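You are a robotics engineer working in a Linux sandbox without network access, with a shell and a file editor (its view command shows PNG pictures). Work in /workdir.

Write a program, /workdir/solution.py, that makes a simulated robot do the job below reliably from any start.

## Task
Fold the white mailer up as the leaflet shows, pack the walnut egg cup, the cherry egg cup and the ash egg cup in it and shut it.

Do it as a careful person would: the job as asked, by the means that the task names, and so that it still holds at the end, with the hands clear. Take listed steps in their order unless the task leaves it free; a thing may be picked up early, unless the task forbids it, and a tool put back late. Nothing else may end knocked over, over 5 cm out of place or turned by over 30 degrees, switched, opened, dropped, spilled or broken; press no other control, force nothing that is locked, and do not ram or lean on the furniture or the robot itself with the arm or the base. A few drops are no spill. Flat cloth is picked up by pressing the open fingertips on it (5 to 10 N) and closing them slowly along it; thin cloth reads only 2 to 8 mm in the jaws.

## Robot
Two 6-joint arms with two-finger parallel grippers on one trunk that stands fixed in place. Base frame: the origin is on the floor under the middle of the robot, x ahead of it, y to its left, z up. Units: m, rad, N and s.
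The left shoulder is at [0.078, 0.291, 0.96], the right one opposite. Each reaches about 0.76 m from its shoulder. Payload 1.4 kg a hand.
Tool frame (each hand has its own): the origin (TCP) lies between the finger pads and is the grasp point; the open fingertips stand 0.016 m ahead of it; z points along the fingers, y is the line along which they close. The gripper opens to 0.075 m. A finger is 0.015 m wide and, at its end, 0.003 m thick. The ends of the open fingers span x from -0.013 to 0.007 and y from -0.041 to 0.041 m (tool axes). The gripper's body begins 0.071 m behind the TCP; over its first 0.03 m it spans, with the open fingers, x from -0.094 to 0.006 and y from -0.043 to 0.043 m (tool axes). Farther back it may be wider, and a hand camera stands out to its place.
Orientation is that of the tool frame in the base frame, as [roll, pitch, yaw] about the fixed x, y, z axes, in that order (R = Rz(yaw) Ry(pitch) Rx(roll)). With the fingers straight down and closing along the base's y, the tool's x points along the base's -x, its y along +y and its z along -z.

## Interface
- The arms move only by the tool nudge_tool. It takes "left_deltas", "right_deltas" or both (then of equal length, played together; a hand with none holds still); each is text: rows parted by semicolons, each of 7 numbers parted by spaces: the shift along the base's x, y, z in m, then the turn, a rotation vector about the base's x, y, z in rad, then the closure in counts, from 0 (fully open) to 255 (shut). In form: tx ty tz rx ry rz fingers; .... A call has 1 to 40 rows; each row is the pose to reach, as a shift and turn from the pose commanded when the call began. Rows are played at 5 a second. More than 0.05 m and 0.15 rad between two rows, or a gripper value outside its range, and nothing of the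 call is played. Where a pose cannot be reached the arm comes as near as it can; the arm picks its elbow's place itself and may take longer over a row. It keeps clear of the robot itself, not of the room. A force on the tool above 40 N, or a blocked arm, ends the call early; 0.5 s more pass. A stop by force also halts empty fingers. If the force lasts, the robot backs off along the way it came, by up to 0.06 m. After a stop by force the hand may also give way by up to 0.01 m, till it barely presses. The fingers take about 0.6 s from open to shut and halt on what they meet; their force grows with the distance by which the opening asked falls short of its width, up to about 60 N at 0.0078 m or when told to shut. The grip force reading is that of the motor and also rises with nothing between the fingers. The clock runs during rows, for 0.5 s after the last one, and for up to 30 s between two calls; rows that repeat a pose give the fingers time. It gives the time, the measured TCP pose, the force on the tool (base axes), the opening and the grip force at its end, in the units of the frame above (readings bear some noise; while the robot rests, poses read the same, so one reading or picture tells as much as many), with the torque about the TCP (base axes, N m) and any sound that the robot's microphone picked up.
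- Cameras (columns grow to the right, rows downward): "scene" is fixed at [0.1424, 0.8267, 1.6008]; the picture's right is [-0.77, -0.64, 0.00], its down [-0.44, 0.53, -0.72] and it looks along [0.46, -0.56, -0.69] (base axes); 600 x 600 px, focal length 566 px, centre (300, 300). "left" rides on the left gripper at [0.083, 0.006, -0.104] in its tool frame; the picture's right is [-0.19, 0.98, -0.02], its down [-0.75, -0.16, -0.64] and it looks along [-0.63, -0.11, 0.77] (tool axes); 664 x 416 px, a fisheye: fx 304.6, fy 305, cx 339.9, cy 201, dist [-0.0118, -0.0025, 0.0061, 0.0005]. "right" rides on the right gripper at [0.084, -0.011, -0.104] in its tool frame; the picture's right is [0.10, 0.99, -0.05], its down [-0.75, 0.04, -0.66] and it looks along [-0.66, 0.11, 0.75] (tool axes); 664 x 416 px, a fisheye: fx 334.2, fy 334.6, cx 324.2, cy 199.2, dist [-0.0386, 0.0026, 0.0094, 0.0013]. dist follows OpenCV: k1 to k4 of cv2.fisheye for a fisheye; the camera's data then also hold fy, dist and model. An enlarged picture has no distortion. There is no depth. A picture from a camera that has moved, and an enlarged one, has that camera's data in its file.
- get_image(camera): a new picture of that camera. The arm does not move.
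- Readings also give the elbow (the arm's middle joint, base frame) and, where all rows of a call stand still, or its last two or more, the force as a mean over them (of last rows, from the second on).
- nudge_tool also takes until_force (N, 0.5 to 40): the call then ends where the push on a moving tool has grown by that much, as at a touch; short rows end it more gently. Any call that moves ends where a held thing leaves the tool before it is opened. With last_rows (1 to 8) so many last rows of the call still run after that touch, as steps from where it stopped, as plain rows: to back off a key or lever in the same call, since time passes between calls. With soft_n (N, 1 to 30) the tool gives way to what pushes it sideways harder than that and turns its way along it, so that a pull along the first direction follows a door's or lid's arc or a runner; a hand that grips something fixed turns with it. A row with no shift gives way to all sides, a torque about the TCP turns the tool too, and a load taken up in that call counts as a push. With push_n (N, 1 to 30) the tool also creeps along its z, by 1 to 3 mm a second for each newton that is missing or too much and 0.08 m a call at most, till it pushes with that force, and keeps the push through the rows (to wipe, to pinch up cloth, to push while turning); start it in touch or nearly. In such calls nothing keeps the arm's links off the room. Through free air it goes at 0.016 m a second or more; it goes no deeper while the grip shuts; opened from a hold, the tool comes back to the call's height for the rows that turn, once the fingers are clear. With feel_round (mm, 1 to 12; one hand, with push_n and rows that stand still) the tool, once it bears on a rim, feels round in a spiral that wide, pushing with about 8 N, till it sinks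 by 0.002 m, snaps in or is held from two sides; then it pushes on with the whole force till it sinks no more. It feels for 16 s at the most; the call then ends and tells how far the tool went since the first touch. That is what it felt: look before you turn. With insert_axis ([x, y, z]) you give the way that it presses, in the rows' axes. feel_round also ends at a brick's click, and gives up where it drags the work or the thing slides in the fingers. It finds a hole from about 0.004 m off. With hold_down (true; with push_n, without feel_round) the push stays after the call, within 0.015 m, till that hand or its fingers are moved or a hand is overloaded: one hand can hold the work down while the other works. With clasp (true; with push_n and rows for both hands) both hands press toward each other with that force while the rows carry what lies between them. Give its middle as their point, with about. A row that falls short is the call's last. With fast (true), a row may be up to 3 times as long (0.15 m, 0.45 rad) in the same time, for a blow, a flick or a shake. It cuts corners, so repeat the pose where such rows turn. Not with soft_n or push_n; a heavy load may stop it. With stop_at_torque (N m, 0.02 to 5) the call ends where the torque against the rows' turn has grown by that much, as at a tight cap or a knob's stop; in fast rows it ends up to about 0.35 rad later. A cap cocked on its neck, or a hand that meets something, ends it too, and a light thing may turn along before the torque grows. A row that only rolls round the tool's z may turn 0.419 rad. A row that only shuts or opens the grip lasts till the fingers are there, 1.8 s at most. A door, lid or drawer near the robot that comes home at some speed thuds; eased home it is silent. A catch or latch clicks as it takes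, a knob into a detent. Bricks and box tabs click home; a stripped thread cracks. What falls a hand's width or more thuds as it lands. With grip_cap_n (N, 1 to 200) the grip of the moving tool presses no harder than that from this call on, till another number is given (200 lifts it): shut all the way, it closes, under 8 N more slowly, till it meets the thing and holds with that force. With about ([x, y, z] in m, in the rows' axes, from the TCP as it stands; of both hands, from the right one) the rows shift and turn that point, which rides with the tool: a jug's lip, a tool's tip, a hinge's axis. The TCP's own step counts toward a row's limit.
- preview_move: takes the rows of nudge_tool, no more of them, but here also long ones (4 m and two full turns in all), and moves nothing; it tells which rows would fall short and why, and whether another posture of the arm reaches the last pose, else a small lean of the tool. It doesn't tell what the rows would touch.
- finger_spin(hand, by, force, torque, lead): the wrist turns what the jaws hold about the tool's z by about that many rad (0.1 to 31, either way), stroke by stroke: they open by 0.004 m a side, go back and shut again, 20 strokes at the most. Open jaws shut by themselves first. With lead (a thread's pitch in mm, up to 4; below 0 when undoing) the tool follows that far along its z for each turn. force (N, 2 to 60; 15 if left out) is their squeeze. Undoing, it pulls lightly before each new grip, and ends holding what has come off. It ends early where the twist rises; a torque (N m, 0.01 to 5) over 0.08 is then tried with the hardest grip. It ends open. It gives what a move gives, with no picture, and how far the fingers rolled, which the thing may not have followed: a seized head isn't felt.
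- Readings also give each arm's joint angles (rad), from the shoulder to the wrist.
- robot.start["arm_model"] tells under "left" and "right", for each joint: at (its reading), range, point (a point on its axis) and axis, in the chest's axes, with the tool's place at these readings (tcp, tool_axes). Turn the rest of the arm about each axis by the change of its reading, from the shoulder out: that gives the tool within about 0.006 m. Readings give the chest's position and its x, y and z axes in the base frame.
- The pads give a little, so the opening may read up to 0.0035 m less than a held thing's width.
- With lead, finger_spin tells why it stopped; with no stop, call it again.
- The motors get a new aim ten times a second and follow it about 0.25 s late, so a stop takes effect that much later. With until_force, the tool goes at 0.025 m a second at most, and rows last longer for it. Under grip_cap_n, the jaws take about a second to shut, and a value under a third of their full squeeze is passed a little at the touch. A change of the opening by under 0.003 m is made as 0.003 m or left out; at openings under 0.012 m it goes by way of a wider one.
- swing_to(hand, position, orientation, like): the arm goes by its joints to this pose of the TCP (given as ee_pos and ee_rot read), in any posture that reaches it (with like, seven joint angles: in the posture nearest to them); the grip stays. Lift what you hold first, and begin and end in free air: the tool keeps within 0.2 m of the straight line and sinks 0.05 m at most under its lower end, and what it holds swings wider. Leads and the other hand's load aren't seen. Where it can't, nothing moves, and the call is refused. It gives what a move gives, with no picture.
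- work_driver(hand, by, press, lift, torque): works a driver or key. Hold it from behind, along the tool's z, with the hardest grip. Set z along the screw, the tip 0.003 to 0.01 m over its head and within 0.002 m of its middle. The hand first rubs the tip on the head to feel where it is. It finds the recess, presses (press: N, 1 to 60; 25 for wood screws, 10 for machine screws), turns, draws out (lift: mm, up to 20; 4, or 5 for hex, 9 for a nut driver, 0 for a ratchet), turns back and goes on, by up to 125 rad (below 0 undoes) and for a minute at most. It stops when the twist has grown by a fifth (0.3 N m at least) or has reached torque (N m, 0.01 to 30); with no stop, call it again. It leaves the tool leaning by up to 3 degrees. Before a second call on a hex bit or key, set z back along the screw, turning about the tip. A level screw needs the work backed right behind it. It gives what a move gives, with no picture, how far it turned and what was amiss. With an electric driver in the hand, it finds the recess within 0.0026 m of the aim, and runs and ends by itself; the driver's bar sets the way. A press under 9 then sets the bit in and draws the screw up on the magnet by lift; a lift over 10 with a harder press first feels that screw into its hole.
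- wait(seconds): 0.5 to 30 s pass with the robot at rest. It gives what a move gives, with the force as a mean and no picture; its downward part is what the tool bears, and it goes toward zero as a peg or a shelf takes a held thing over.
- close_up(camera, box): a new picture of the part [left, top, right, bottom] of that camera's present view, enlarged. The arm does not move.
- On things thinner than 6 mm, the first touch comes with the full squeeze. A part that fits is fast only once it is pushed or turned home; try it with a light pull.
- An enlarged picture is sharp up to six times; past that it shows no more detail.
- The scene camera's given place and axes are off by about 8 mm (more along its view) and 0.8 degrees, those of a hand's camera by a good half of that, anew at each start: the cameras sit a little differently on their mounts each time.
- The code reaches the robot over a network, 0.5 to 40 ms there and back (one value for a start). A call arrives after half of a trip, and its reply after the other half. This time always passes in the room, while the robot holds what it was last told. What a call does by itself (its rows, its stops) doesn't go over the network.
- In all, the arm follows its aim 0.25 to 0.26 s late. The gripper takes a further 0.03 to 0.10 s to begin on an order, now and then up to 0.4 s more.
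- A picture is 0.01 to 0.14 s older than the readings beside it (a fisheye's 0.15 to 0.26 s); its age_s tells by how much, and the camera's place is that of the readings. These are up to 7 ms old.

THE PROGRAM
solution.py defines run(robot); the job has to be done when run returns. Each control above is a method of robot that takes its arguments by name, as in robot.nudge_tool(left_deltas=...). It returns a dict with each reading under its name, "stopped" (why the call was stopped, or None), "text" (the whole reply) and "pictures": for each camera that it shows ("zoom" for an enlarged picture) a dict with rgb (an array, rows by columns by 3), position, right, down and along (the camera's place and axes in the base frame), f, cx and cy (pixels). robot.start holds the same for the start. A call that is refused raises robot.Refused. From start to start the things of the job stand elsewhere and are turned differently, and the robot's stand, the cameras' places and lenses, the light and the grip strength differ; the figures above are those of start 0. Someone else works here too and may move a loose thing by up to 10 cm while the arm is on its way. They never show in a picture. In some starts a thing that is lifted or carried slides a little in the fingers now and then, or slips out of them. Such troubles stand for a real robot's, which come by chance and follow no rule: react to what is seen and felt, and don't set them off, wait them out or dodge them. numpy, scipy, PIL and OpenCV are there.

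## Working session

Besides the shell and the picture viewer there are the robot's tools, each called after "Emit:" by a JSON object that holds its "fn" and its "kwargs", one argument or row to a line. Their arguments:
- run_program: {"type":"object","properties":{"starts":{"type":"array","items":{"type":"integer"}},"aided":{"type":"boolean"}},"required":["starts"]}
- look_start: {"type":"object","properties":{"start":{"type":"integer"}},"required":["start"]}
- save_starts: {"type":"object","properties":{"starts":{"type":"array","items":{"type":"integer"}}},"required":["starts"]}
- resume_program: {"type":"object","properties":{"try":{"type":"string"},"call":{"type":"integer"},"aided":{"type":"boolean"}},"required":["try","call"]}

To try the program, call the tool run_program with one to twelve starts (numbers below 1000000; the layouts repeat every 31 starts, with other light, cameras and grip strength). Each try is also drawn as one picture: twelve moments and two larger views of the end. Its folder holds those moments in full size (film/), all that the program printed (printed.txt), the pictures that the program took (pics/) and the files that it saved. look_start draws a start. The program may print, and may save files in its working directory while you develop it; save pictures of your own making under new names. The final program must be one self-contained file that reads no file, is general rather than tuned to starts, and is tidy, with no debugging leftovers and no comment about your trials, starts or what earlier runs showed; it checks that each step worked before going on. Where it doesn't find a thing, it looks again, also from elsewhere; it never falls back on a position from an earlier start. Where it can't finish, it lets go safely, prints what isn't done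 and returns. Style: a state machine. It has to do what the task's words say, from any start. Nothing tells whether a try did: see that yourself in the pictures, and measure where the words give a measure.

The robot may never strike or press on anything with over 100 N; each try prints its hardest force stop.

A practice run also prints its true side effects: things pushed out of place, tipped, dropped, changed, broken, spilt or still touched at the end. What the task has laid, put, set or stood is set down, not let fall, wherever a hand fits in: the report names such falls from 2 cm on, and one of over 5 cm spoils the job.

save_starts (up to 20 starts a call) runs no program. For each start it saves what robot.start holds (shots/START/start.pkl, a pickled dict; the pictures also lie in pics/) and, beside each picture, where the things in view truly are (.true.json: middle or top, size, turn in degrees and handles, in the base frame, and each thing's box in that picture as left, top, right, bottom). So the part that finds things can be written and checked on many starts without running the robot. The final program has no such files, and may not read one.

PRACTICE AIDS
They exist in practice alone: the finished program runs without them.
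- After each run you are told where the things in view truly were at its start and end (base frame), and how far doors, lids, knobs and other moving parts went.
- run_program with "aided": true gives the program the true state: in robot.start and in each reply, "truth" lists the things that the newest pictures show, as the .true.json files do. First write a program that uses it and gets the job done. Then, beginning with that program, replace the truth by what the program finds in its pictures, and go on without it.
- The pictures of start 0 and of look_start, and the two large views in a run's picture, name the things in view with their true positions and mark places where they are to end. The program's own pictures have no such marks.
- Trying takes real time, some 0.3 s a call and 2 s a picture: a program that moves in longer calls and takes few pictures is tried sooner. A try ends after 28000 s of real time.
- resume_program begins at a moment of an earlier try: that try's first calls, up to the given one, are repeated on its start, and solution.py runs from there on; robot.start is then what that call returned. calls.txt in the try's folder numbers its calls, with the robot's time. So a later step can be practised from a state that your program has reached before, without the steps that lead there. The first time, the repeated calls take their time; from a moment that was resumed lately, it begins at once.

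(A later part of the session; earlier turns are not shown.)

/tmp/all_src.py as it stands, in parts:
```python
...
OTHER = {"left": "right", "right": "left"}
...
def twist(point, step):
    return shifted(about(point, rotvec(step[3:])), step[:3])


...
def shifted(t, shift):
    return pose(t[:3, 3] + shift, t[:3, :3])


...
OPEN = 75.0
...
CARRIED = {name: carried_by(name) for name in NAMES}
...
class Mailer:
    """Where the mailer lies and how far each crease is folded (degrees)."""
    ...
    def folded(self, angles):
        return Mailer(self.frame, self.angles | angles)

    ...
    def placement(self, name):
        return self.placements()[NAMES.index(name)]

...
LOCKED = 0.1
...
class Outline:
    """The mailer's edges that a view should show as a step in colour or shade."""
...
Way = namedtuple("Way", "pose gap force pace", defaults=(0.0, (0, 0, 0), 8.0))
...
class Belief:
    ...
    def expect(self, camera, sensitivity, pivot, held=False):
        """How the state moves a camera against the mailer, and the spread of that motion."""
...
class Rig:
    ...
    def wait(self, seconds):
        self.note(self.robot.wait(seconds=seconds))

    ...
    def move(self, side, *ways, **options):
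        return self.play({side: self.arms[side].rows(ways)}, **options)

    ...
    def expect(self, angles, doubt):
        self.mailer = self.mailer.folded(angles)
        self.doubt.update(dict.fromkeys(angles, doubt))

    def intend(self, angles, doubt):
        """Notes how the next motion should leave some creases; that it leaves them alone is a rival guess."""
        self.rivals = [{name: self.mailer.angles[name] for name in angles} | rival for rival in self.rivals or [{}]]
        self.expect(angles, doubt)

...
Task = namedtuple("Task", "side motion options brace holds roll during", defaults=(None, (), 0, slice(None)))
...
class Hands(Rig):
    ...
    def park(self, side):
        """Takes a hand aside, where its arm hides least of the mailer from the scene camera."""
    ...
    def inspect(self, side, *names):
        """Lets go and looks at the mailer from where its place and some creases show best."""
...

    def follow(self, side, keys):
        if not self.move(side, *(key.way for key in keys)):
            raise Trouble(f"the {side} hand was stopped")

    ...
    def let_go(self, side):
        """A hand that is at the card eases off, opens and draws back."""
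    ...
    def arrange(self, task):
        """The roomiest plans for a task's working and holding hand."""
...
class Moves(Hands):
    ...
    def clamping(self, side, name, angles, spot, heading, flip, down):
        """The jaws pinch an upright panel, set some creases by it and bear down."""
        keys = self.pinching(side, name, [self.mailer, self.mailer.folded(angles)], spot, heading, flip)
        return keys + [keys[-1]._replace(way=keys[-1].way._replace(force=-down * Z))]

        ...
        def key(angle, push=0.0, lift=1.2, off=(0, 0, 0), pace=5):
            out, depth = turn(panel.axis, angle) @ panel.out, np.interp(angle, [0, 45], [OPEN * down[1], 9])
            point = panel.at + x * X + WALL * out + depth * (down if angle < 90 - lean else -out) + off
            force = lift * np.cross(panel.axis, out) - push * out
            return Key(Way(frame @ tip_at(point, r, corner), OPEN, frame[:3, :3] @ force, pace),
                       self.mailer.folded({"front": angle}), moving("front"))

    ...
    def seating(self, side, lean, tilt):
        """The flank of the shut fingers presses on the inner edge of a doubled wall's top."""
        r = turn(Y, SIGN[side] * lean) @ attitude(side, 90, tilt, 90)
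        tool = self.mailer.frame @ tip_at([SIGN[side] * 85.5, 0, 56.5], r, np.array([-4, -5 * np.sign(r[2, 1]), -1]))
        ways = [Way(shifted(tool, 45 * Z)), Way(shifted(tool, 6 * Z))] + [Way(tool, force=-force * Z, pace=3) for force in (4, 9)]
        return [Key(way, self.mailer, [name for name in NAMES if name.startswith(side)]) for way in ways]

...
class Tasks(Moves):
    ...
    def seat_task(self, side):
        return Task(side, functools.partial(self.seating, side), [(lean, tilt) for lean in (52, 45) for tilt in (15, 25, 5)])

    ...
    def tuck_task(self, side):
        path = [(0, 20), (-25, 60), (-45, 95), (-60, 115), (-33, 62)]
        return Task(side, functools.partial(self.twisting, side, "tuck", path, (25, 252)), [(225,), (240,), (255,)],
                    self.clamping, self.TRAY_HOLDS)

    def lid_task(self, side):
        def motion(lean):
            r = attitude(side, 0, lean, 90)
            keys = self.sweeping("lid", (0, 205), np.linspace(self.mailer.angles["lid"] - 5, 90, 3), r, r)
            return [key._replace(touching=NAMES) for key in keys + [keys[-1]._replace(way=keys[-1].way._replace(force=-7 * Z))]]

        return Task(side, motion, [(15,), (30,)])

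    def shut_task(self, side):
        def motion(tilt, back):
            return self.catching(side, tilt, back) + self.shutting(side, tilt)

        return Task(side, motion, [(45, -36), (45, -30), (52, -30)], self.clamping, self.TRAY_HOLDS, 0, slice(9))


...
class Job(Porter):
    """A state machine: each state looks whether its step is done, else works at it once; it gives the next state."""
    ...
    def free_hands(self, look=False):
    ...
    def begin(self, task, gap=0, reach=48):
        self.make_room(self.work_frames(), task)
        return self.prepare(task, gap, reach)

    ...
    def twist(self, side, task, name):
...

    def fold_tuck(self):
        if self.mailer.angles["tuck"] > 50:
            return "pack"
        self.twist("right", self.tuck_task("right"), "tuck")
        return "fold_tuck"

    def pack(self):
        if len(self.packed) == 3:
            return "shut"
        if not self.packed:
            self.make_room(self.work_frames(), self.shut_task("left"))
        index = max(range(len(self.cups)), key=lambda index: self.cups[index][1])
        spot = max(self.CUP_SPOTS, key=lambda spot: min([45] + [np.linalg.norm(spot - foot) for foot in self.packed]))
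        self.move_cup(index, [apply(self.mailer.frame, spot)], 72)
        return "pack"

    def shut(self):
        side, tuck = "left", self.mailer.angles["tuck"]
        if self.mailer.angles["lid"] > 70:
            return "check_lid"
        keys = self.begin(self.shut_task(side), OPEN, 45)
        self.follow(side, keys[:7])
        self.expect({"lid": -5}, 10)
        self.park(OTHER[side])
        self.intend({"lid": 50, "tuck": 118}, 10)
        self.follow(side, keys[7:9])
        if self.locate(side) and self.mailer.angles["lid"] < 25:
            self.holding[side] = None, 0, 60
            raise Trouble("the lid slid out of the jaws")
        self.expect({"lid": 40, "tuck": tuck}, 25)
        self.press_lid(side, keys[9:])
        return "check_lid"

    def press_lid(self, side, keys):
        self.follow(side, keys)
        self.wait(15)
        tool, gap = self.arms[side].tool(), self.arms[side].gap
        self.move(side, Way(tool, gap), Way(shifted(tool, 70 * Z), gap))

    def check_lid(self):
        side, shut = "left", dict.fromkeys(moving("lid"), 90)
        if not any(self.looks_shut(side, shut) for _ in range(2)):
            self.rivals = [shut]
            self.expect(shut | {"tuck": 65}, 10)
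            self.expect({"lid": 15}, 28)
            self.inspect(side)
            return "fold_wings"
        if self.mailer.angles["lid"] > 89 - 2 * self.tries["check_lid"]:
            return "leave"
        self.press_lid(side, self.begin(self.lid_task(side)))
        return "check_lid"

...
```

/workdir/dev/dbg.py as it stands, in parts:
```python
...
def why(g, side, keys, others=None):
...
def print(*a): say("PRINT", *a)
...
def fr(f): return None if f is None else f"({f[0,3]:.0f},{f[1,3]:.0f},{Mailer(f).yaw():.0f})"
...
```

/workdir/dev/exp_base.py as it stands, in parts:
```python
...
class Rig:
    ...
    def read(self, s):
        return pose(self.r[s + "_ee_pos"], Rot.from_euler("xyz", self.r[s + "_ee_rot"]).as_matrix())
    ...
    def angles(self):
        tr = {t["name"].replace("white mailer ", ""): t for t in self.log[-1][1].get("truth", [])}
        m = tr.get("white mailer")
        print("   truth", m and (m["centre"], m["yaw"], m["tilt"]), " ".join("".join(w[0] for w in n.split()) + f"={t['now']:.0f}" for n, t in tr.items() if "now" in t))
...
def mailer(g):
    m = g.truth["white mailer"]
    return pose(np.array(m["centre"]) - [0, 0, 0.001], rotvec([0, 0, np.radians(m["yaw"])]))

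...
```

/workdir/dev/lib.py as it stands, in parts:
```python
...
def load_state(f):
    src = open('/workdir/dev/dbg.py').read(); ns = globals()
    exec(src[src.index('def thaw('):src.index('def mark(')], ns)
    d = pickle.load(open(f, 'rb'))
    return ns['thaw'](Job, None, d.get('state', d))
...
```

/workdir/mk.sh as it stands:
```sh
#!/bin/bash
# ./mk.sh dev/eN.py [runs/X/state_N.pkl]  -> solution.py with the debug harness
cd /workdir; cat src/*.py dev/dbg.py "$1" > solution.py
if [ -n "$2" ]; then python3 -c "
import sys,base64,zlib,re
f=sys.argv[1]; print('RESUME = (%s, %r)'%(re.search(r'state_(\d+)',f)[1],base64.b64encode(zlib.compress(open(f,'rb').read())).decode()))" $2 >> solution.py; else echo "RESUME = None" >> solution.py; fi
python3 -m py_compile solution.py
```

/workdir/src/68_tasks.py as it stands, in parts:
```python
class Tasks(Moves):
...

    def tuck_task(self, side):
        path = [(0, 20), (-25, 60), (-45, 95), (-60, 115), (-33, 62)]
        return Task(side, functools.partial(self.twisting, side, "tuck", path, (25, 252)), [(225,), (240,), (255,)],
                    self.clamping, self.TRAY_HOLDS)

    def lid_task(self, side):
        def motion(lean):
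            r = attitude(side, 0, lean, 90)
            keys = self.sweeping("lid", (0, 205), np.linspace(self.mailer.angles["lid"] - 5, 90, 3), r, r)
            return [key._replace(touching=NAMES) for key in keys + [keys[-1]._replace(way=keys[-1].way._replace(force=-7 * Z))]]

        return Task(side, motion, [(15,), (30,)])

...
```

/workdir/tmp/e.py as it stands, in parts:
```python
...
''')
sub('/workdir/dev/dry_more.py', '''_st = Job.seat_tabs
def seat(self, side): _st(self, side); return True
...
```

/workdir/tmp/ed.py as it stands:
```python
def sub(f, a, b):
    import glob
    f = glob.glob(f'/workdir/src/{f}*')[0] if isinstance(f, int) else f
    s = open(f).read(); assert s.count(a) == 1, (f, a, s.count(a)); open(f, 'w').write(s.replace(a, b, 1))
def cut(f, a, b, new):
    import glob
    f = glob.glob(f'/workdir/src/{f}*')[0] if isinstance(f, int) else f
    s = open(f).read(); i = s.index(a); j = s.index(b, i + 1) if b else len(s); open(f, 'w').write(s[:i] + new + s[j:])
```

```bash
cd /workdir && cat src/69_porter.py src/45_bench.py; cat tmp/ed.py; cat dry.sh dryall.sh sum.sh; ls runs | tail -20
```

```text
# ---------------------------------------------------------------- moving things about

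class Porter(Tasks):
    """Brings the mailer to where a task has room, and finds and carries the cups."""
    DRAG_SPOTS = [(0, 20), (0, 85), (0, -72), (0, 170), (0, 248)] + mirrored([(103, 185), (176, 0), (118, 0), (112, 82), (112, -72)])

    def leeway(self, mailer, shifts=np.zeros(3)):
        """How far a mailer stays from the things on the table and from tipping over its edge."""
        points = place(mailer.placements(), EDGE_PANEL[::4], EDGE_POINT[::4]) + shifts[..., None, :]
        free = self.bench.clearance(points)
        for foot in self.cups:
            free = np.minimum(free, np.linalg.norm((points - foot)[..., :2], axis=-1) - 30)
        return np.minimum(free.min(-1), self.bench.depth(points.mean(-2)) - 50)

    def best_place(self, frames, tasks):
        """The first of the frames in which all tasks have room, else the roomiest; and its margin."""
        mailer, best = self.mailer, (self.TIGHT, None)
        for frame in frames:
            self.mailer, margin = Mailer(frame, mailer.angles), 99
            if frame is mailer.frame or self.leeway(self.mailer) > 12:
                for task in tasks:
                    margin = min(margin, self.arrange(task).margin) if margin > best[0] else margin
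                best = (margin, frame) if margin > best[0] else best
                if best[0] > (1 if frame is mailer.frame else 3):
                    break
        self.mailer = mailer
        return best

    def path(self, goal):
        """Frames in which the mailer passes the things on the table on its way to a goal."""
        start, frames, aside = self.mailer.frame, [], np.zeros(3)
        middle = apply(invert(start), place(self.mailer.placements(), EDGE_PANEL, EDGE_POINT).mean(0))
        shift, angle = apply(goal, middle) - apply(start, middle), np.degrees(difference(goal, start)[5])
        count = int(np.ceil(max(abs(angle) / 6, np.linalg.norm(shift) / 15, 1)))
        shifts = level(np.mgrid[-160:161:8, -160:161:8].reshape(2, -1).T, 0)
        ends = [self.leeway(Mailer(frame, self.mailer.angles)) for frame in (start, goal)]
        for k in range(1, count):
            frame = shifted(about(apply(start, middle), turn(Z, angle * k / count)) @ start, shift * k / count)
            need = min(20, ends[0] + 5 * k, ends[1] + 5 * (count - k))
            lack = np.maximum(need - self.leeway(Mailer(frame, self.mailer.angles), shifts), 0)
            aside = shifts[np.argmin(8 * lack + np.linalg.norm(shifts - aside * (1 - 1 / (count - k + 1)), axis=1))]
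            frames.append(shifted(frame, aside))
        return frames + [goal]

    def on_table(self, y, depth, yaw=0.0):
        """The frame that lies a depth behind the table's edge."""
        x = (depth - self.bench.depth(y * Y)) / self.bench.inward[0]
        return pose([x, y, self.mailer.frame[2, 3]], turn(Z, yaw))

    def make_room(self, frames, *tasks):
        """Moves the mailer toward one of the frames until the tasks have room."""
        goal = self.best_place([self.mailer.frame, *frames], tasks)[1]
        for _ in range(14):
            if goal is None:
                raise Trouble("there is no place for the next fold")
            if np.linalg.norm(difference(goal, self.mailer.frame) * [1, 1, 0, 0, 0, 150]) < 7:
                return
            self.inspect(self.drag(self.path(goal)) if self.mailer.angles["front"] < 30 else self.carry(self.path(goal)))
            if self.best_place([self.mailer.frame], tasks)[0] > 1:
                return
        raise Trouble("the mailer doesn't get to its place")

    def drag_plans(self, frames, sides):
        """Plans for one hand, or for two that press far apart, to slide the blank through the frames; or None."""
        plans = [[plan for spot in self.DRAG_SPOTS
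                  for plan in self.plans(side, functools.partial(self.dragging, side, frames), [(spot, 15), (spot, 30), (spot, 42)])
                  if plan.margin > 2] for side in sides]

        def apart(team):
            return np.linalg.norm(np.subtract(team[0].option[0], team[-1].option[0]))

        for team in sorted(itertools.product(*plans), key=apart, reverse=True):
            if len(team) == 1 or apart(team) > 220 and all(ball_gap(a, b) > 20 for a, b in zip(team[0].swept, team[1].swept)):
                return dict(zip(sides, team))
        return None

    def drag(self, frames):
        """Slides the flat blank through as many of the frames as the hands can; one hand alone can't turn it."""
        start = self.mailer.frame
        unturned = [pose(frame[:3, 3], start[:3, :3]) for frame in frames]
        for sides, count in itertools.product((SIDES, ["left"], ["right"]), (7, 5, 3, 2, 1)):
            way = [start] + (frames if sides is SIDES else unturned)[:count]
            plans = self.drag_plans(way, sides)
            if plans:
                break
        else:
            raise Trouble("the hands can't slide the blank")
        ways = {}
        for side, plan in plans.items():
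            self.let_go(OTHER[side])
            if not ways and ball_gap(self.arms[OTHER[side]].balls(), np.vstack(plan.swept)) < 30:
                self.park(OTHER[side])
            self.let_go(side)
            self.approach(side, plan.q, 0)
            ways[side] = [key.way for key in self.dragging(side, way, *plan.option)]
        self.holding = {side: (None, 0, 60) for side in sides}
        self.play({side: self.arms[side].rows(ways[side][:4]) for side in sides})
        self.play({side: self.arms[side].rows(ways[side][4:], 2) for side in sides})
        self.rests_at(way[-1], 15, 6)
        self.play({side: self.arms[side].rows([Way(self.arms[side].tool())], 4) for side in sides})
        for side in sides:
            self.let_go(side)
        return sides[-1]

    def carry(self, frames):
        """A hand carries the mailer by its front wall through as many of the frames as it can; gives that hand."""
        for share, side in itertools.product((1, 0.6, 0.3), SIDES[::-1]):
            way = frames[:int(np.ceil(share * len(frames)))]
            task = self.carry_task(side, way)
            if self.arrange(task).margin > 0:
                keys = self.prepare(task, 36)
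                self.follow(side, keys[:-1])
                self.rests_at(way[-1], 6, 3)
                return side
        raise Trouble("no hand can carry the mailer")

    def search_cups(self):
        """Looks over the table, first where cups were last seen, until all three are accounted for."""
        likely = np.mean([foot[1] for foot in self.cups] or [self.mailer.frame[1, 3] - 330])
        cells = np.array([self.on_table(y, depth)[:3, 3] for y in range(-700, 600, 40) for depth in range(20, 400, 40)])
        unseen = np.exp(-np.abs(cells[:, 1] - likely) / 200 - self.bench.depth(cells) / 400) * (self.bench.clearance(cells) > 10)
        neighbours = np.linalg.norm(cells[:, None] - cells, axis=2) < 130

        def shown(view):
            rims = cells[:, None] + [[x, y, CUP_HEIGHT] for x in (-20, 20) for y in (-20, 20)]
            return view.shows(rims).all(1) & (unit(view.camera[:3, 3] - cells)[:, 2] > 0.7)

        self.cups = []
        for _ in range(10):
            if len(self.cups + self.packed) == 3:
                return
            target = cells[np.argmax(neighbours @ unseen)]
            side = "left" if target[1] > 200 else "right"
            try:
                self.vantage(side, target, lambda view, q: unseen @ shown(view), (260, 360))
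            except Trouble:
                unseen *= np.linalg.norm(cells - target, axis=1) > 100
                continue
            view = self.view(side)
            unseen *= np.where(shown(view), 0.08, 1)
            for foot in self.cups_near(view, target, 300):
                self.note_cup(foot)
        raise Trouble("not all egg cups were found")

    def note_cup(self, foot):
        if len(self.cups + self.packed) < 3 and ball_gap(CUP_BALLS + [*foot, 0], self.cup_balls()) > -14:
            if self.mailer.holds(foot):
                self.packed.append(apply(invert(self.mailer.frame), foot))
            else:
                self.cups.append(foot)

    def cups_near(self, view, point, reach):
        found = find_cups([view], self.bench, point - reach - 30, point + reach + 30)
        return [foot for clearness, foot in found if clearness > 0.53 and np.linalg.norm((foot - point)[:2]) < reach]

    def cup_plans(self, side, foot, spots):
        """The roomiest way to take up a cup and set it on one of the spots, the hand leaning the same at both."""
        best, rolls = Team(-99, None, None), sorted(range(0, 360, 15), key=lambda roll: abs(roll - 180))
        for lean in (12, 24, 36, 0):
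            for take in self.plans(side, self.gripping, [(foot, roll, lean, OPEN) for roll in rolls]):
                for put in self.plans(side, self.gripping, [(spot, roll, lean, 56) for spot in spots for roll in rolls]):
                    best = max(best, Team(min(take.margin, put.margin), take, put), key=lambda team: team.margin)
            if best.margin > 5:
                break
        return best

    def move_cup(self, index, spots, lift):
        """Carries a cup, lifted by so much, to one of the spots and sees that it stands there."""
        foot = self.cups.pop(index)
        for side in SIDES[::-1]:
            margin, take, put = self.cup_plans(side, foot, spots)
            if margin > self.TIGHT:
                break
        else:
            raise Trouble("an egg cup is out of reach")
        arm, spot = self.arms[side], put.option[0]
        self.park(OTHER[side])
        self.let_go(side)
        self.travel(side, take.q, OPEN)
        self.settle(side)
        keys = self.gripping(self.sight_cup(side, foot), *take.option[1:])
        self.holding[side], self.taken_from = (None, OPEN, 60), keys[-1].way.pose
        self.follow(side, keys)
        self.move(side, Way(keys[-1].way.pose))
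        self.check_grip(side)
        self.move(side, Way(shifted(keys[-1].way.pose, lift * Z)))
        self.check_grip(side)
        tool = self.gripping(*put.option)[-1].way.pose
        self.travel(side, arm.chain.inverse(shifted(tool, lift * Z), put.q)[0], 0)
        self.settle(side)
        if self.mailer.holds(spot):
            frame = self.mailer.frame
            self.approach(side, arm.aim, 0)
            tool, spot = self.mailer.frame @ invert(frame) @ tool, apply(self.mailer.frame @ invert(frame), spot)
        self.check_grip(side)
        self.set_down(side, tool)
        self.note_cup(self.sight_cup(side, spot))

    def sight_cup(self, side, foot):
        for seen in self.cups_near(self.view(side), foot, 20):
            return seen
        raise Trouble("an egg cup isn't where it should be")

    def check_grip(self, side):
        arm = self.arms[side]
        arm.laden = 28 < arm.opening < 50
        if not arm.laden:
            raise Trouble("no egg cup is in the jaws")

    def set_down(self, side, tool):
        arm = self.arms[side]
        self.move(side, Way(shifted(tool, 15 * Z), pace=10), Way(tool, pace=5), Way(tool, force=-3 * Z))
        tool, gap = arm.tool(), arm.opening + 14
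        self.move(side, Way(tool), Way(tool, gap), Way(tool, gap), Way(tool @ pose(-20 * Z), gap), Way(shifted(tool, 70 * Z), gap),
                  Way(shifted(tool, 70 * Z), OPEN))
        arm.laden = False
        del self.holding[side]


# ---------------------------------------------------------------- the table top

CUP_HEIGHT, CUP_GRIP, PAD = 43.0, 33.0, np.array([-6.0, 0, 0])
CUP_BALLS = np.array([[0, 0, 16, 19], [0, 0, 36, 23]])
CELL, CORNER = 5.0, np.array([100.0, -750.0])
CELLS = np.mgrid[0:180, 0:300].transpose(1, 2, 0) * CELL + CORNER


def level(points, height):
    return np.concatenate([points[..., :2], np.full(points.shape[:-1] + (1,), height)], -1)


def find_blank(view, heights):
    """The frame in which the flat blank's outline best fits a view."""
    best, pick = (-1, None), EDGE_CUT & (panel_at(EDGE_POINT + 6 * EDGE_OUT) < 0)
    for height in heights:
        points = level(CELLS, height)
        pale = cv2.GaussianBlur(np.log(view.sample(view.pale, view.project(points)) + 40), (0, 0), 1.2)
        fall = -np.dstack(np.gradient(pale))
        fall *= view.shows(points)[..., None] / (np.linalg.norm(fall, axis=2, keepdims=True) + 0.03)
        fall = np.pad(fall, ((60, 60), (60, 60), (0, 0))).astype(np.float32)
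        for yaw in range(0, 360, 3):
            pattern = np.zeros((121, 121, 2), np.float32)
            cell = np.round(EDGE_POINT[pick] @ turn(Z, yaw).T / CELL).astype(int) + 60
            np.add.at(pattern, (cell[:, 0], cell[:, 1]), (EDGE_OUT[pick] @ turn(Z, yaw).T)[:, :2])
            _, score, _, (column, row) = cv2.minMaxLoc(cv2.matchTemplate(fall, pattern, cv2.TM_CCORR))
            if score / pick.sum() > best[0]:
                best = score / pick.sum(), pose(points[row, column], turn(Z, yaw))
    return best


def from_card(frame, points):
    """How far points on the table are from the flat blank."""
    local = apply(invert(frame), level(points, frame[2, 3]))[..., :2] + MAP_ORIGIN
    cell = np.clip(local, 0, len(BLANK_DISTANCE) - 1)
    return BLANK_DISTANCE[cell[..., 1].astype(int), cell[..., 0].astype(int)] + np.linalg.norm(local - cell, axis=-1)


class Bench:
    """The table top as some views show it round the flat blank: its near edge and what stands on it."""

    def __init__(self, views, frame):
        self.height = frame[2, 3]
        self.point, self.inward = self.find_edge(views, frame)
        points = level(CELLS, self.height)
        away, inside = from_card(frame, points), self.depth(points) > 15
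        bare, seen = np.zeros((2, *away.shape))
        for view in views:
            shown = view.shows(points) & (unit(view.camera[:3, 3] - points)[..., 2] > 0.4)
            rgb = np.log(view.sample(cv2.GaussianBlur(view.rgb, (0, 0), 1), view.project(points)) + 8)
            around, card = shown & inside & (away > 10) & (away < 90), shown & (away == 0)
            if around.sum() > 200 and card.sum() > 100:
                tint = rgb[..., :2] - rgb[..., 2:]
                wood, white = np.median(tint[around], 0), np.median(tint[card], 0)
                bare += shown & ((tint - white) @ (wood - white) > 0.62 * (wood - white) @ (wood - white))
                seen += shown
        taken = ndimage.binary_opening((bare < 0.3 * seen) & inside & (away > 12), iterations=2)
        parts, count = ndimage.label(taken)
        self.taken = (np.bincount(parts.ravel()) * CELL ** 2 > 6000)[parts] & taken
        self.free = ndimage.distance_transform_edt(~self.taken) * CELL

    def find_edge(self, views, frame):
        xs, ys = np.arange(150, 600, 1.5), np.arange(-450, 650, 6.0)
        points = level(np.dstack(np.meshgrid(xs, ys, indexing="ij")), self.height)
        steps, off_card = np.zeros(points.shape[:2]), from_card(frame, points) > 12
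        for view in views:
            bright = np.log(view.sample(view.rgb[..., 0], view.project(points)) + 10)
            outer, inner, farther = (np.roll(bright, k, 0) for k in (2, -2, -24))
            step = np.clip(inner - outer, -0.12, 0.12) - np.clip(farther - inner - 0.12, 0, 0.12)
            steps += step * (view.shows(points) & off_card & np.roll(off_card, -24, 0))
        best = -np.inf, None, None
        for slope in np.arange(-0.35, 0.35, 0.004):
            rows = np.arange(len(xs) - 30)[:, None] + np.round(slope * ys / 1.5).astype(int)
            score = (steps[np.clip(rows, 0, len(xs) - 1), np.arange(len(ys))] * (rows > 2) * (rows < len(xs) - 25)).sum(1)
            score[xs[:-30] + slope * frame[1, 3] > frame[0, 3] - 30] = -np.inf
            if score.max() > best[0]:
                best = score.max(), np.array([xs[score.argmax()], 0, self.height]), unit([1, -slope, 0])
        return best[1:]

    def depth(self, points):
        """How far points lie behind the near edge."""
        return (points[..., :2] - self.point[:2]) @ self.inward[:2]

    def clearance(self, points):
        cell = np.clip(np.round((points[..., :2] - CORNER) / CELL), 0, np.array(self.free.shape) - 1).astype(int)
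        return self.free[cell[..., 0], cell[..., 1]]

    def gap(self, balls):
        """How far balls stay from the things on the table, which are taken to be tall and to lean back like the stands."""
        height = balls[:, 2] - self.height
        aside = self.clearance(balls[:, :3] - np.outer(np.clip(0.3 * height, 0, 34), self.inward))
        return (np.hypot(aside, np.maximum(height - 275, 0)) - balls[:, 3]).min()


def find_cups(views, bench, low, high):
    """Upright cups between two corners, found by their round rims: (clearness, foot), the clearest first."""
    cell = 1.25
    points = level(np.mgrid[low[0]:high[0]:cell, low[1]:high[1]:cell].transpose(1, 2, 0), bench.height + CUP_HEIGHT)
    offset = cell * (np.arange(-19, 20)[:, None] + 1j * np.arange(-19, 20))
    rings = [np.exp(-((abs(offset) - radius) / 2.2) ** 4) for radius in (17, 18.5, 20)]
    total, seen = np.zeros(points.shape[:2]), np.zeros(points.shape[:2])
    for view in views:
        coarse = points[::4, ::4]
        shown = view.shows(coarse) & (unit(view.camera[:3, 3] - coarse)[..., 2] > 0.45)
        shown = cv2.resize(shown.astype(np.float32), points.shape[1::-1])
        rgb = np.log(view.sample(view.soft, view.project(points)) + 15)
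        dx, dy = (ndimage.gaussian_filter(rgb, (0.8, 0.8, 0), order) for order in ((1, 0, 0), (0, 1, 0)))
        grain = ((dx + 1j * dy) ** 2).sum(2)
        grain *= shown / (abs(grain) + 0.003)
        scores = [signal.fftconvolve(grain, ring * np.exp(-2j * np.angle(offset)) / ring.sum(), "same").real for ring in rings]
        weight = np.clip(2 * cv2.blur(shown, (33, 33)) - 1, 0, 1)
        total += weight * ndimage.maximum_filter(np.max(scores, 0), 7 if len(views) > 1 else 1)
        seen += weight
    score = cv2.GaussianBlur(total / np.maximum(seen, 0.8), (0, 0), 1)
    score *= (bench.depth(points) > 0) & (bench.clearance(points) > 0)
    peaks = np.argwhere((score == ndimage.maximum_filter(score, 45)) & (score > 0.15))
    return sorted(((score[i, j], points[i, j] - CUP_HEIGHT * Z) for i, j in peaks), key=lambda cup: -cup[0])


def sub(f, a, b):
    import glob
    f = glob.glob(f'/workdir/src/{f}*')[0] if isinstance(f, int) else f
    s = open(f).read(); assert s.count(a) == 1, (f, a, s.count(a)); open(f, 'w').write(s.replace(a, b, 1))
def cut(f, a, b, new):
    import glob
    f = glob.glob(f'/workdir/src/{f}*')[0] if isinstance(f, int) else f
    s = open(f).read(); i = s.index(a); j = s.index(b, i + 1) if b else len(s); open(f, 'w').write(s[:i] + new + s[j:])
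#!/bin/bash
# ./dry.sh START [lines]
cd /workdir; OMP_NUM_THREADS=1 python3 dev/dry.py $1 1 >/dev/null; grep -v " look \|   cups\|^--" /tmp/dry$1/out.txt | cut -c1-150 | tail -${2:-40}
#!/bin/bash
cd /workdir; S=${@:-$(seq 0 15)}; echo $S | tr ' ' '\n' | xargs -P2 -I{} sh -c './dry.sh {} 100 > tmp/d{}.txt'
for s in $S; do echo "$s: $(grep -o 'edge [^ ]*' tmp/d$s.txt | head -1| cut -c6-) d$(grep -c drag_plans tmp/d$s.txt) $(grep best_place tmp/d$s.txt | grep -v None| awk '{printf "%s%s ", $2, $3}') $(grep PRINT tmp/d$s.txt | grep -v "is folded" | head -1 | cut -c7-60) $(grep Error tmp/d$s.txt) $(tail -1 tmp/d$s.txt | cut -c19-)"; done
#!/bin/bash
cd /workdir; date; for d in runs/$1_start*; do echo "== $d"; grep -a "MARK\|PRINT\|Error" $d/out.txt | cut -c1-80 | sed 's/=== MARK//; s/t=0 //; s/ call//; s/PRINT//; /end/!s/real=[0-9]* //; s/fold_//' | tr '\n' ';'; echo; done
056_start7
057_start7
058_start7
059_start7
060_start4
061_start11
061_start12
061_start14
061_start2
062_start11
062_start12
062_start2
062_start4
063_start12
064_start12
065_start12
066_start12
067_start12
068_start12
069_start12
```

```bash
cd /workdir && ls -t tmp/*.py | head -3 && cat $(ls -t tmp/*.py | head -1) && cut -c1-200 runs/069_start12/out.txt | tail -32
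```

```text
tmp/q4.py
tmp/q.py
tmp/q3.py
exec(open('dev/lib.py').read())
import time
rs=np.random.default_rng(0)
for f in ['069_start12/v375l','069_start12/v380l','065_start12/v374l','066_start12/v382l','064_start12/v379l']:
    g,cam,v,true,_=case('runs/'+f+'.pkl'); g.rivals=[]; m=g.mailer; c0=v.camera; out=[]; t0=time.time()
    for k in range(6):
        v.camera=twist(g.arms['left'].tool()[:3,3],rs.normal(size=6)*[2.5,2.5,2.5,.012,.012,.012]*(k>0))@c0
        along=m.placement('lid')[:3,1]
        states=[Mailer(shifted(m.frame,up*along),m.angles|{'lid':m.angles['lid']+more}) for more in range(-12,4) for up in range(-6,7,2)]
        a=max(Outline(v,s,CARRIED['lid']).found(4).mean() for s in states)
        b=max(Outline(v,s,CARRIED['left wing']).found(4).mean() for s in states)
        out.append(f"{a:.2f}/{b:.2f}")
    print(f,*out,round((time.time()-t0)/12,2))
  best_place 8 (470,40,-62) 1s
[360] look r 0.80x420 0.3s box=[471  53 731],-86,0 est=[465.6  56.7 730.9],-86.0 
  carry right (470,40,-62) 11s
[364] look r 0.84x576 0.2s box=[475  35 731],-62,0 est=[472.   37.2 730.9],-61.9 
[366] look r 0.75x582 1.7s box=[475  35 731],-62,0 est=[471.4  37.3 731. ],-62.4  rw=90/88
[369] look l 0.73x376 1.6s box=[477  36 731],-63,0 est=[474.3  37.6 731.2],-62.9  lw=94/92
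{'right': (('front', {'front': 94}, (45, -95), 125, -1, 7), 36, 48), 'left': ((45, -30), 75.0, 30)}
[370] k4 -21,100 lid=-17 tuck=100 l tip=[  0.3  85.7 179.5] aim=[ -0.   86.7 177.3] F=[0. 1. 2.] o=47 box=[478  37 731],-63,0  lid=-17 tuck=100
[371] k5 -20,101 lid=-17 tuck=102 l tip=[ -0.1  82.  161.5] aim=[ -0.   83.7 159.5] F=[0. 1. 2.] o=47 box=[478  37 731],-63,0  tuck=102
[372] k6 -16,108 lid=-18 tuck=111 l tip=[ -0.7  73.4 157.3] aim=[  0.   74.9 156.8] F=[3. 6. 1.] o=41 box=[478  37 731],-63,0  tuck=111
[373] k7 -8,116 lid=-13 tuck=115 l tip=[ -0.6  63.3 155.7] aim=[  0.   59.2 151.6] F=[-1.  2.  1.] o=36 box=[478  37 731],-63,0  back=91 lid=-13 tuck=115
[374] k8 5,118 lid=-0 tuck=121 l tip=[ -0.4  42.2 148.4] aim=[ -0.  38. 146.] F=[-1. -1.  2.] o=36 box=[478  37 731],-63,0  lid=-0 tuck=121
[375] look l FAILED 4.3s box=[478  37 731],-63,0 est=[474.3  37.6 731.2],-62.9  lid=-0/5~7 tuck=121/118~7
[377] parked lid=0 tuck=121 l tip=[ -0.6  43.3 148.3] aim=[ -0.1  38.8 146.1] F=[-0.  0.  2.] o=36 box=[478  37 731],-62,0 
[378] k9 22,118 lid=19 tuck=123 l tip=[ -0.5  15.1 136.7] aim=[ -0.   11.6 136.5] F=[1. 1. 3.] o=36 box=[478  37 731],-62,0  lid=19 tuck=123
[379] k11 50,118 lid=44 tuck=124 l tip=[  0.4 -16.3 109.5] aim=[ -0.  -21.5 104.9] F=[ 1. -1.  1.] o=36 box=[478  37 731],-62,0  lid=44
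[380] look l FAILED 4.4s box=[478  37 731],-62,0 est=[474.3  37.6 731.2],-62.9  lid=44/50~7 tuck=124/118~7
[381] k13 77,118 lid=71 tuck=123 l tip=[  2.5 -33.3  69.4] aim=[ -0.  -35.8  63. ] F=[-2.  0.  3.] o=36 box=[481  35 731],-63,0  lid=71
[382] k15 77,100 lid=74 tuck=102 l tip=[  2.1 -40.5  73.3] aim=[ -0.  -43.1  69.4] F=[-0.  0. -0.] o=43 box=[479  35 731],-63,0  lid=74 tuck=102
[383] k17 79,100 lid=75 tuck=101 l tip=[  0.8 -48.8  72.5] aim=[ -0.  -53.7  68.7] F=[1. 1. 1.] o=61 box=[479  35 731],-63,0 
[384] k19 90,90 lid=91 tuck=89 l tip=[ -2.8 -55.   49.8] aim=[ -0.  -56.2  52.8] F=[2. 1. 4.] o=61 box=[478  35 731],-63,0  lid=91 tuck=89
=== MARK check_lid t=1334 real=178 call 386
[388] look l 0.87x616 0.1s box=[480  36 731],-63,0 est=[475.9  40.1 731.2],-62.1  lid=91/95 tuck=89/90 lw=94/90 rw=90/90
=== MARK leave t=0 real=183 call 388
PRINT The mailer is folded, packed and shut.
=== MARK end call 389
```

```bash
cd /workdir && cat > tmp/e1.py <<'EOF'
exec(open('tmp/ed.py').read())
sub(60, '''    def follow(self, side, keys):
        if not self.move(side, *(key.way for key in keys)):''', '''    def follow(self, side, keys, **options):
        if not self.move(side, *(key.way for key in keys), **options):''')
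cut(70, "    def fold_tuck(self):", "    def pack(self):", '''    def fold_tuck(self):
        """Also bends the lid back, as the hand that shuts it needs."""
        if self.mailer.angles["tuck"] > 50 and self.mailer.angles["lid"] < self.tries["fold_tuck"] - 20:
            return "pack"
        self.twist("right", self.tuck_task("right"), "tuck")
        return "fold_tuck"

''')
cut(70, "    def shut(self):", "    def check_lid(self):", '''    def shut(self):
        side, tuck = "left", self.mailer.angles["tuck"]
        if self.mailer.angles["lid"] > 70:
            return "check_lid"
        keys = self.begin(self.shut_task(side), OPEN, 50)
        for part in (keys[:9], keys[9:12]):
            self.intend({"lid": part[-1].mailer.angles["lid"] - 30, "tuck": tuck + 5}, 10)
            self.follow(side, part, grip_cap_n=8)
            if not self.caught(side, part[-1].mailer):
                self.free_hands()
                self.inspect(side, "lid", "tuck")
                return "fold_wings"
            self.park(OTHER[side])
        self.expect({"lid": 40}, 25)
        self.press_lid(side, keys[12:])
        return "check_lid"

    def caught(self, side, state):
        """Whether the lid shows about where the jaws should have led it."""
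        view, along = self.view(side), state.placement("lid")[:3, 1]
        for lag, shift in itertools.product(range(-12, 4), range(-6, 7, 2)):
            near = Mailer(shifted(state.frame, shift * along), state.angles | {"lid": state.angles["lid"] + lag})
            found = Outline(view, near, CARRIED["lid"]).found(4)
            if found.sum() > len(found) / 2:
                return True
        return False

    def press_lid(self, side, keys):
        self.follow(side, keys)
        self.wait(15)
        tool, gap = self.arms[side].tool(), self.arms[side].gap
        self.move(side, Way(tool, gap), Way(shifted(tool, 70 * Z), gap))

''')
EOF
python3 tmp/e1.py; cat > tmp/q.py <<'EOF'
exec(open('dev/lib.py').read())
import time
for run,n in (("062_start12",358),("062_start4",398),("062_start11",393)):
    g=load_state(f'runs/{run}/state_{n}.pkl'); m=g.mailer; print(run, fr(m.frame), {k:round(v) for k,v in m.angles.items() if k in("lid","tuck")}, [p.round() for p in g.packed])
    for lid in (-15,-5,5,12,20,30):
        g.mailer=m.folded({"lid":lid,"tuck":70}); t=g.tuck_task("right"); out=[]
        for holds in (t.holds, [("left outer", {}, (118, y), h, 1, 8) for y in (-28,0) for h in (160,145,175,130)]):
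            team=g.arrange(t._replace(holds=holds)); out.append((round(team.margin), team.held and team.held.option[2:4]))
        print("  ",lid,out, round(g.arrange(t._replace(brace=None)).margin))
EOF
OMP_NUM_THREADS=1 python3 tmp/q.py
```

```text
062_start12 (466,58,-86) {'lid': -28, 'tuck': 60} [array([-2., 16.,  0.]), array([-46.,  -7.,   0.]), array([55., -7.,  0.])]
   -15 [(10, ((45, -95), 125)), (11, ((118, 0), 130))] 12
   -5 [(8, ((45, -95), 135)), (11, ((118, 0), 130))] 12
   5 [(7, ((45, -95), 135)), (-1, ((118, 0), 130))] 12
   12 [(-2, ((35, -95), 145)), (-99, None)] 12
   20 [(-99, None), (-99, None)] 12
   30 [(-99, None), (-99, None)] 12
062_start4 (402,47,-86) {'lid': -30, 'tuck': 59} [array([-1., 16.,  0.]), array([-54.,  -7.,   0.]), array([ 48., -10.,   0.])]
   -15 [(10, ((45, -95), 125)), (10, ((118, 0), 130))] 10
   -5 [(8, ((45, -95), 135)), (10, ((118, 0), 130))] 10
   5 [(7, ((45, -95), 135)), (0, ((118, 0), 130))] 10
   12 [(-99, None), (-99, None)] 10
   20 [(-99, None), (-99, None)] 10
   30 [(-99, None), (-99, None)] 10
062_start11 (379,44,-91) {'lid': -29, 'tuck': 62} [array([-1., 12.,  0.]), array([-52.,  -6.,   0.]), array([ 49., -10.,   0.])]
   -15 [(10, ((45, -95), 125)), (0, ((118, 0), 145))] 10
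   -5 [(8, ((45, -95), 135)), (-1, ((118, 0), 130))] 10
   5 [(8, ((45, -95), 135)), (-1, ((118, 0), 130))] 10
   12 [(-99, None), (-99, None)] 10
   20 [(-99, None), (-99, None)] 10
   30 [(-99, None), (-99, None)] 10
```

```bash
cd /workdir && cat > tmp/q.py <<'EOF'
exec(open('dev/lib.py').read())
import time
for run,n in (("062_start12",358),("062_start4",398),("062_start11",393)):
    g=load_state(f'runs/{run}/state_{n}.pkl'); m=g.mailer
    for lid in (5,12,20,30,45):
        g.mailer=m.folded({"lid":lid,"tuck":70}); t=g.tuck_task("right"); out=[]
        team=g.arrange(t._replace(brace=g.seating,holds=g.seat_task("left").options)); out.append((round(team.margin), team.held and team.held.option))
        team=g.arrange(t._replace(holds=[("front", {"front": 94}, (x, -95), heading, -1, 7) for x in (60,45,70) for heading in (150,140,160)])); out.append((round(team.margin), team.held and team.held.option[2:4]))
        print("  ",lid,out, round(g.arrange(t._replace(brace=None)).margin), why(g,"left",g.seating("left",52,15)), "|", why(g,"left",g.clamping("left",*g.TRAY_HOLDS[0])))
EOF
OMP_NUM_THREADS=1 python3 tmp/q.py
```

```text
   5 [(12, (52, 15)), (4, ((45, -95), 140))] 12 card 30, card 31, card 31, card 31 | card 9, card 8, card 8, card 8, card 7, card 7
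   12 [(12, (52, 15)), (-2, ((70, -95), 150))] 12 card 23, card 28, card 28, card 28 | card -1, card -5, card -5, card -5, card -6, card -6
   20 [(12, (52, 15)), (-2, ((70, -95), 150))] 12 card 16, card 24, card 25, card 25 | card -2, card -13, card -13, card -13, card -13, card -13
   30 [(9, (52, 25)), (-2, ((70, -95), 150))] 12 card 7, card 19, card 21, card 21 | card -2, card -13, card -12, card -11, card -11, card -11
   45 [(-1, (45, 25)), (-2, ((70, -95), 150))] 12 card -2, card 12, card 14, card 14 | card -5, card -9, card -13, card -12, card -13, card -13
   5 [(10, (52, 15)), (4, ((45, -95), 140))] 10 card 29, card 30, card 30, card 30 | card 9, card 8, card 8, card 8, card 7, card 7
   12 [(10, (52, 15)), (-2, ((70, -95), 150))] 10 card 23, card 27, card 27, card 27 | card -1, card -5, card -5, card -5, card -6, card -6
   20 [(10, (52, 15)), (-2, ((70, -95), 150))] 10 card 16, card 24, card 25, card 25 | card -2, card -13, card -13, card -13, card -13, card -13
   30 [(9, (52, 25)), (-2, ((70, -95), 150))] 10 card 7, card 18, card 20, card 20 | card -3, card -13, card -12, card -11, card -11, card -11
   45 [(-1, (45, 25)), (-2, ((70, -95), 150))] 8 card -2, card 12, card 14, card 14 | card -5, card -10, card -13, card -12, card -13, card -13
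   5 [(10, (52, 15)), (4, ((45, -95), 140))] 10 card 28, card 29, card 29, card 29 | card 9, card 8, card 8, card 8, card 8, card 8
   12 [(10, (52, 15)), (-2, ((70, -95), 150))] 10 card 23, card 25, card 26, card 26 | card -1, card -5, card -5, card -5, card -6, card -6
   20 [(10, (52, 15)), (-2, ((70, -95), 150))] 10 card 16, card 23, card 24, card 24 | card -2, card -13, card -13, card -13, card -13, card -13
   30 [(9, (52, 25)), (-2, ((70, -95), 150))] 10 card 7, card 18, card 21, card 21 | card -4, card -13, card -12, card -11, card -11, card -11
   45 [(-99, None), (-99, None)] -99 card -2, card 12, card 14, card 14 | card -5, card -11, card -13, card -12, card -13, card -13
```

```bash
cd /workdir && cat > tmp/e1.py <<'EOF'
exec(open('tmp/ed.py').read())
cut(68, "    def tuck_task(self, side):", "    def lid_task(", '''    def tuck_task(self, side):
        """Under a lid that leans forward there is no room at the front wall; then a side wall is held down."""
        path = [(0, 20), (-25, 60), (-45, 95), (-60, 115), (-33, 62)]
        task = Task(side, functools.partial(self.twisting, side, "tuck", path, (25, 252)), [(225,), (240,), (255,)],
                    self.clamping, self.TRAY_HOLDS)
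        return task if self.mailer.angles["lid"] < 9 else task._replace(brace=self.seating, holds=self.seat_task(side).options)

''')
open('dev/dry_more.py','a').write('''
Job.caught = lambda s, side, state: True
def looks_shut(s, side, shut): s.rivals = []; s.expect(shut, LOCKED); s.let_go(side); return True
Job.looks_shut = looks_shut
''')
EOF
python3 tmp/e1.py; ./dryall.sh 0 1 3 5 6 8 9 10 13 15
```

```text
0:  d0 8(470,40,-62)   KeyError: 'tuck flap' 370
1:  d0 8(470,40,-62)   KeyError: 'tuck flap' 370
3:  d0 8(470,40,-62)   KeyError: 'tuck flap' 370
5:  d0 8(470,40,-62)   KeyError: 'tuck flap' 370
6:  d0 8(470,40,-62)   KeyError: 'tuck flap' 370
8:  d0 8(470,40,-62)   KeyError: 'tuck flap' 370
9:  d0 8(470,40,-62)   KeyError: 'tuck flap' 370
10:  d0 8(470,40,-62)   KeyError: 'tuck flap' 370
13:  d0 8(470,40,-62)   KeyError: 'tuck flap' 370
15:  d0 8(470,40,-62)   KeyError: 'tuck flap' 370
```

```bash
cd /workdir && ./mk.sh dev/full.py && timeout 570 ./dryall.sh 0 1 3 5 6 8 9 10 13 15
```

```text
0: 386,4.5 d1 11(461,170,-86) 13(427,170,-110) 12(483,40,-90) 8(492,40,-62)    377
1: 330,0.3 d1 11(417,245,-90) 13(364,170,-110) 12(430,40,-90) 8(455,40,-62)    375
3: 326,7.2 d0 13(360,170,-110) 12(421,40,-90) 8(446,40,-62)    365
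5: 268,5.8 d1 4(337,200,-84) 9(286,170,-110) 9(365,40,-90) 7(349,40,-90)    384
6: 300,3.1 d1 11(376,230,-87) 13(355,10,-110) 12(398,40,-90) 8(423,40,-62)    381
8: 352,6.5 d1 11(411,260,-83) 13(368,170,-110) 12(449,40,-90) 8(474,40,-62)    375
9: 310,-6.0 d1 11(419,185,-96) 5(384,170,-110) 12(415,40,-90) 8(440,40,-62)    381
10: 291,-3.8 d3 11(389,155,-94) 13(357,170,-110) 12(394,40,-90) 8(419,40,-62)    402
13: 262,-4.9 d1 11(355,50,-95) 13(322,50,-110) 10(366,40,-90) 8(411,40,-62)    384
15: 346,-6.9 d1 11(456,170,-97) 13(402,170,-110) 12(452,40,-90) 8(477,40,-62)    382
```

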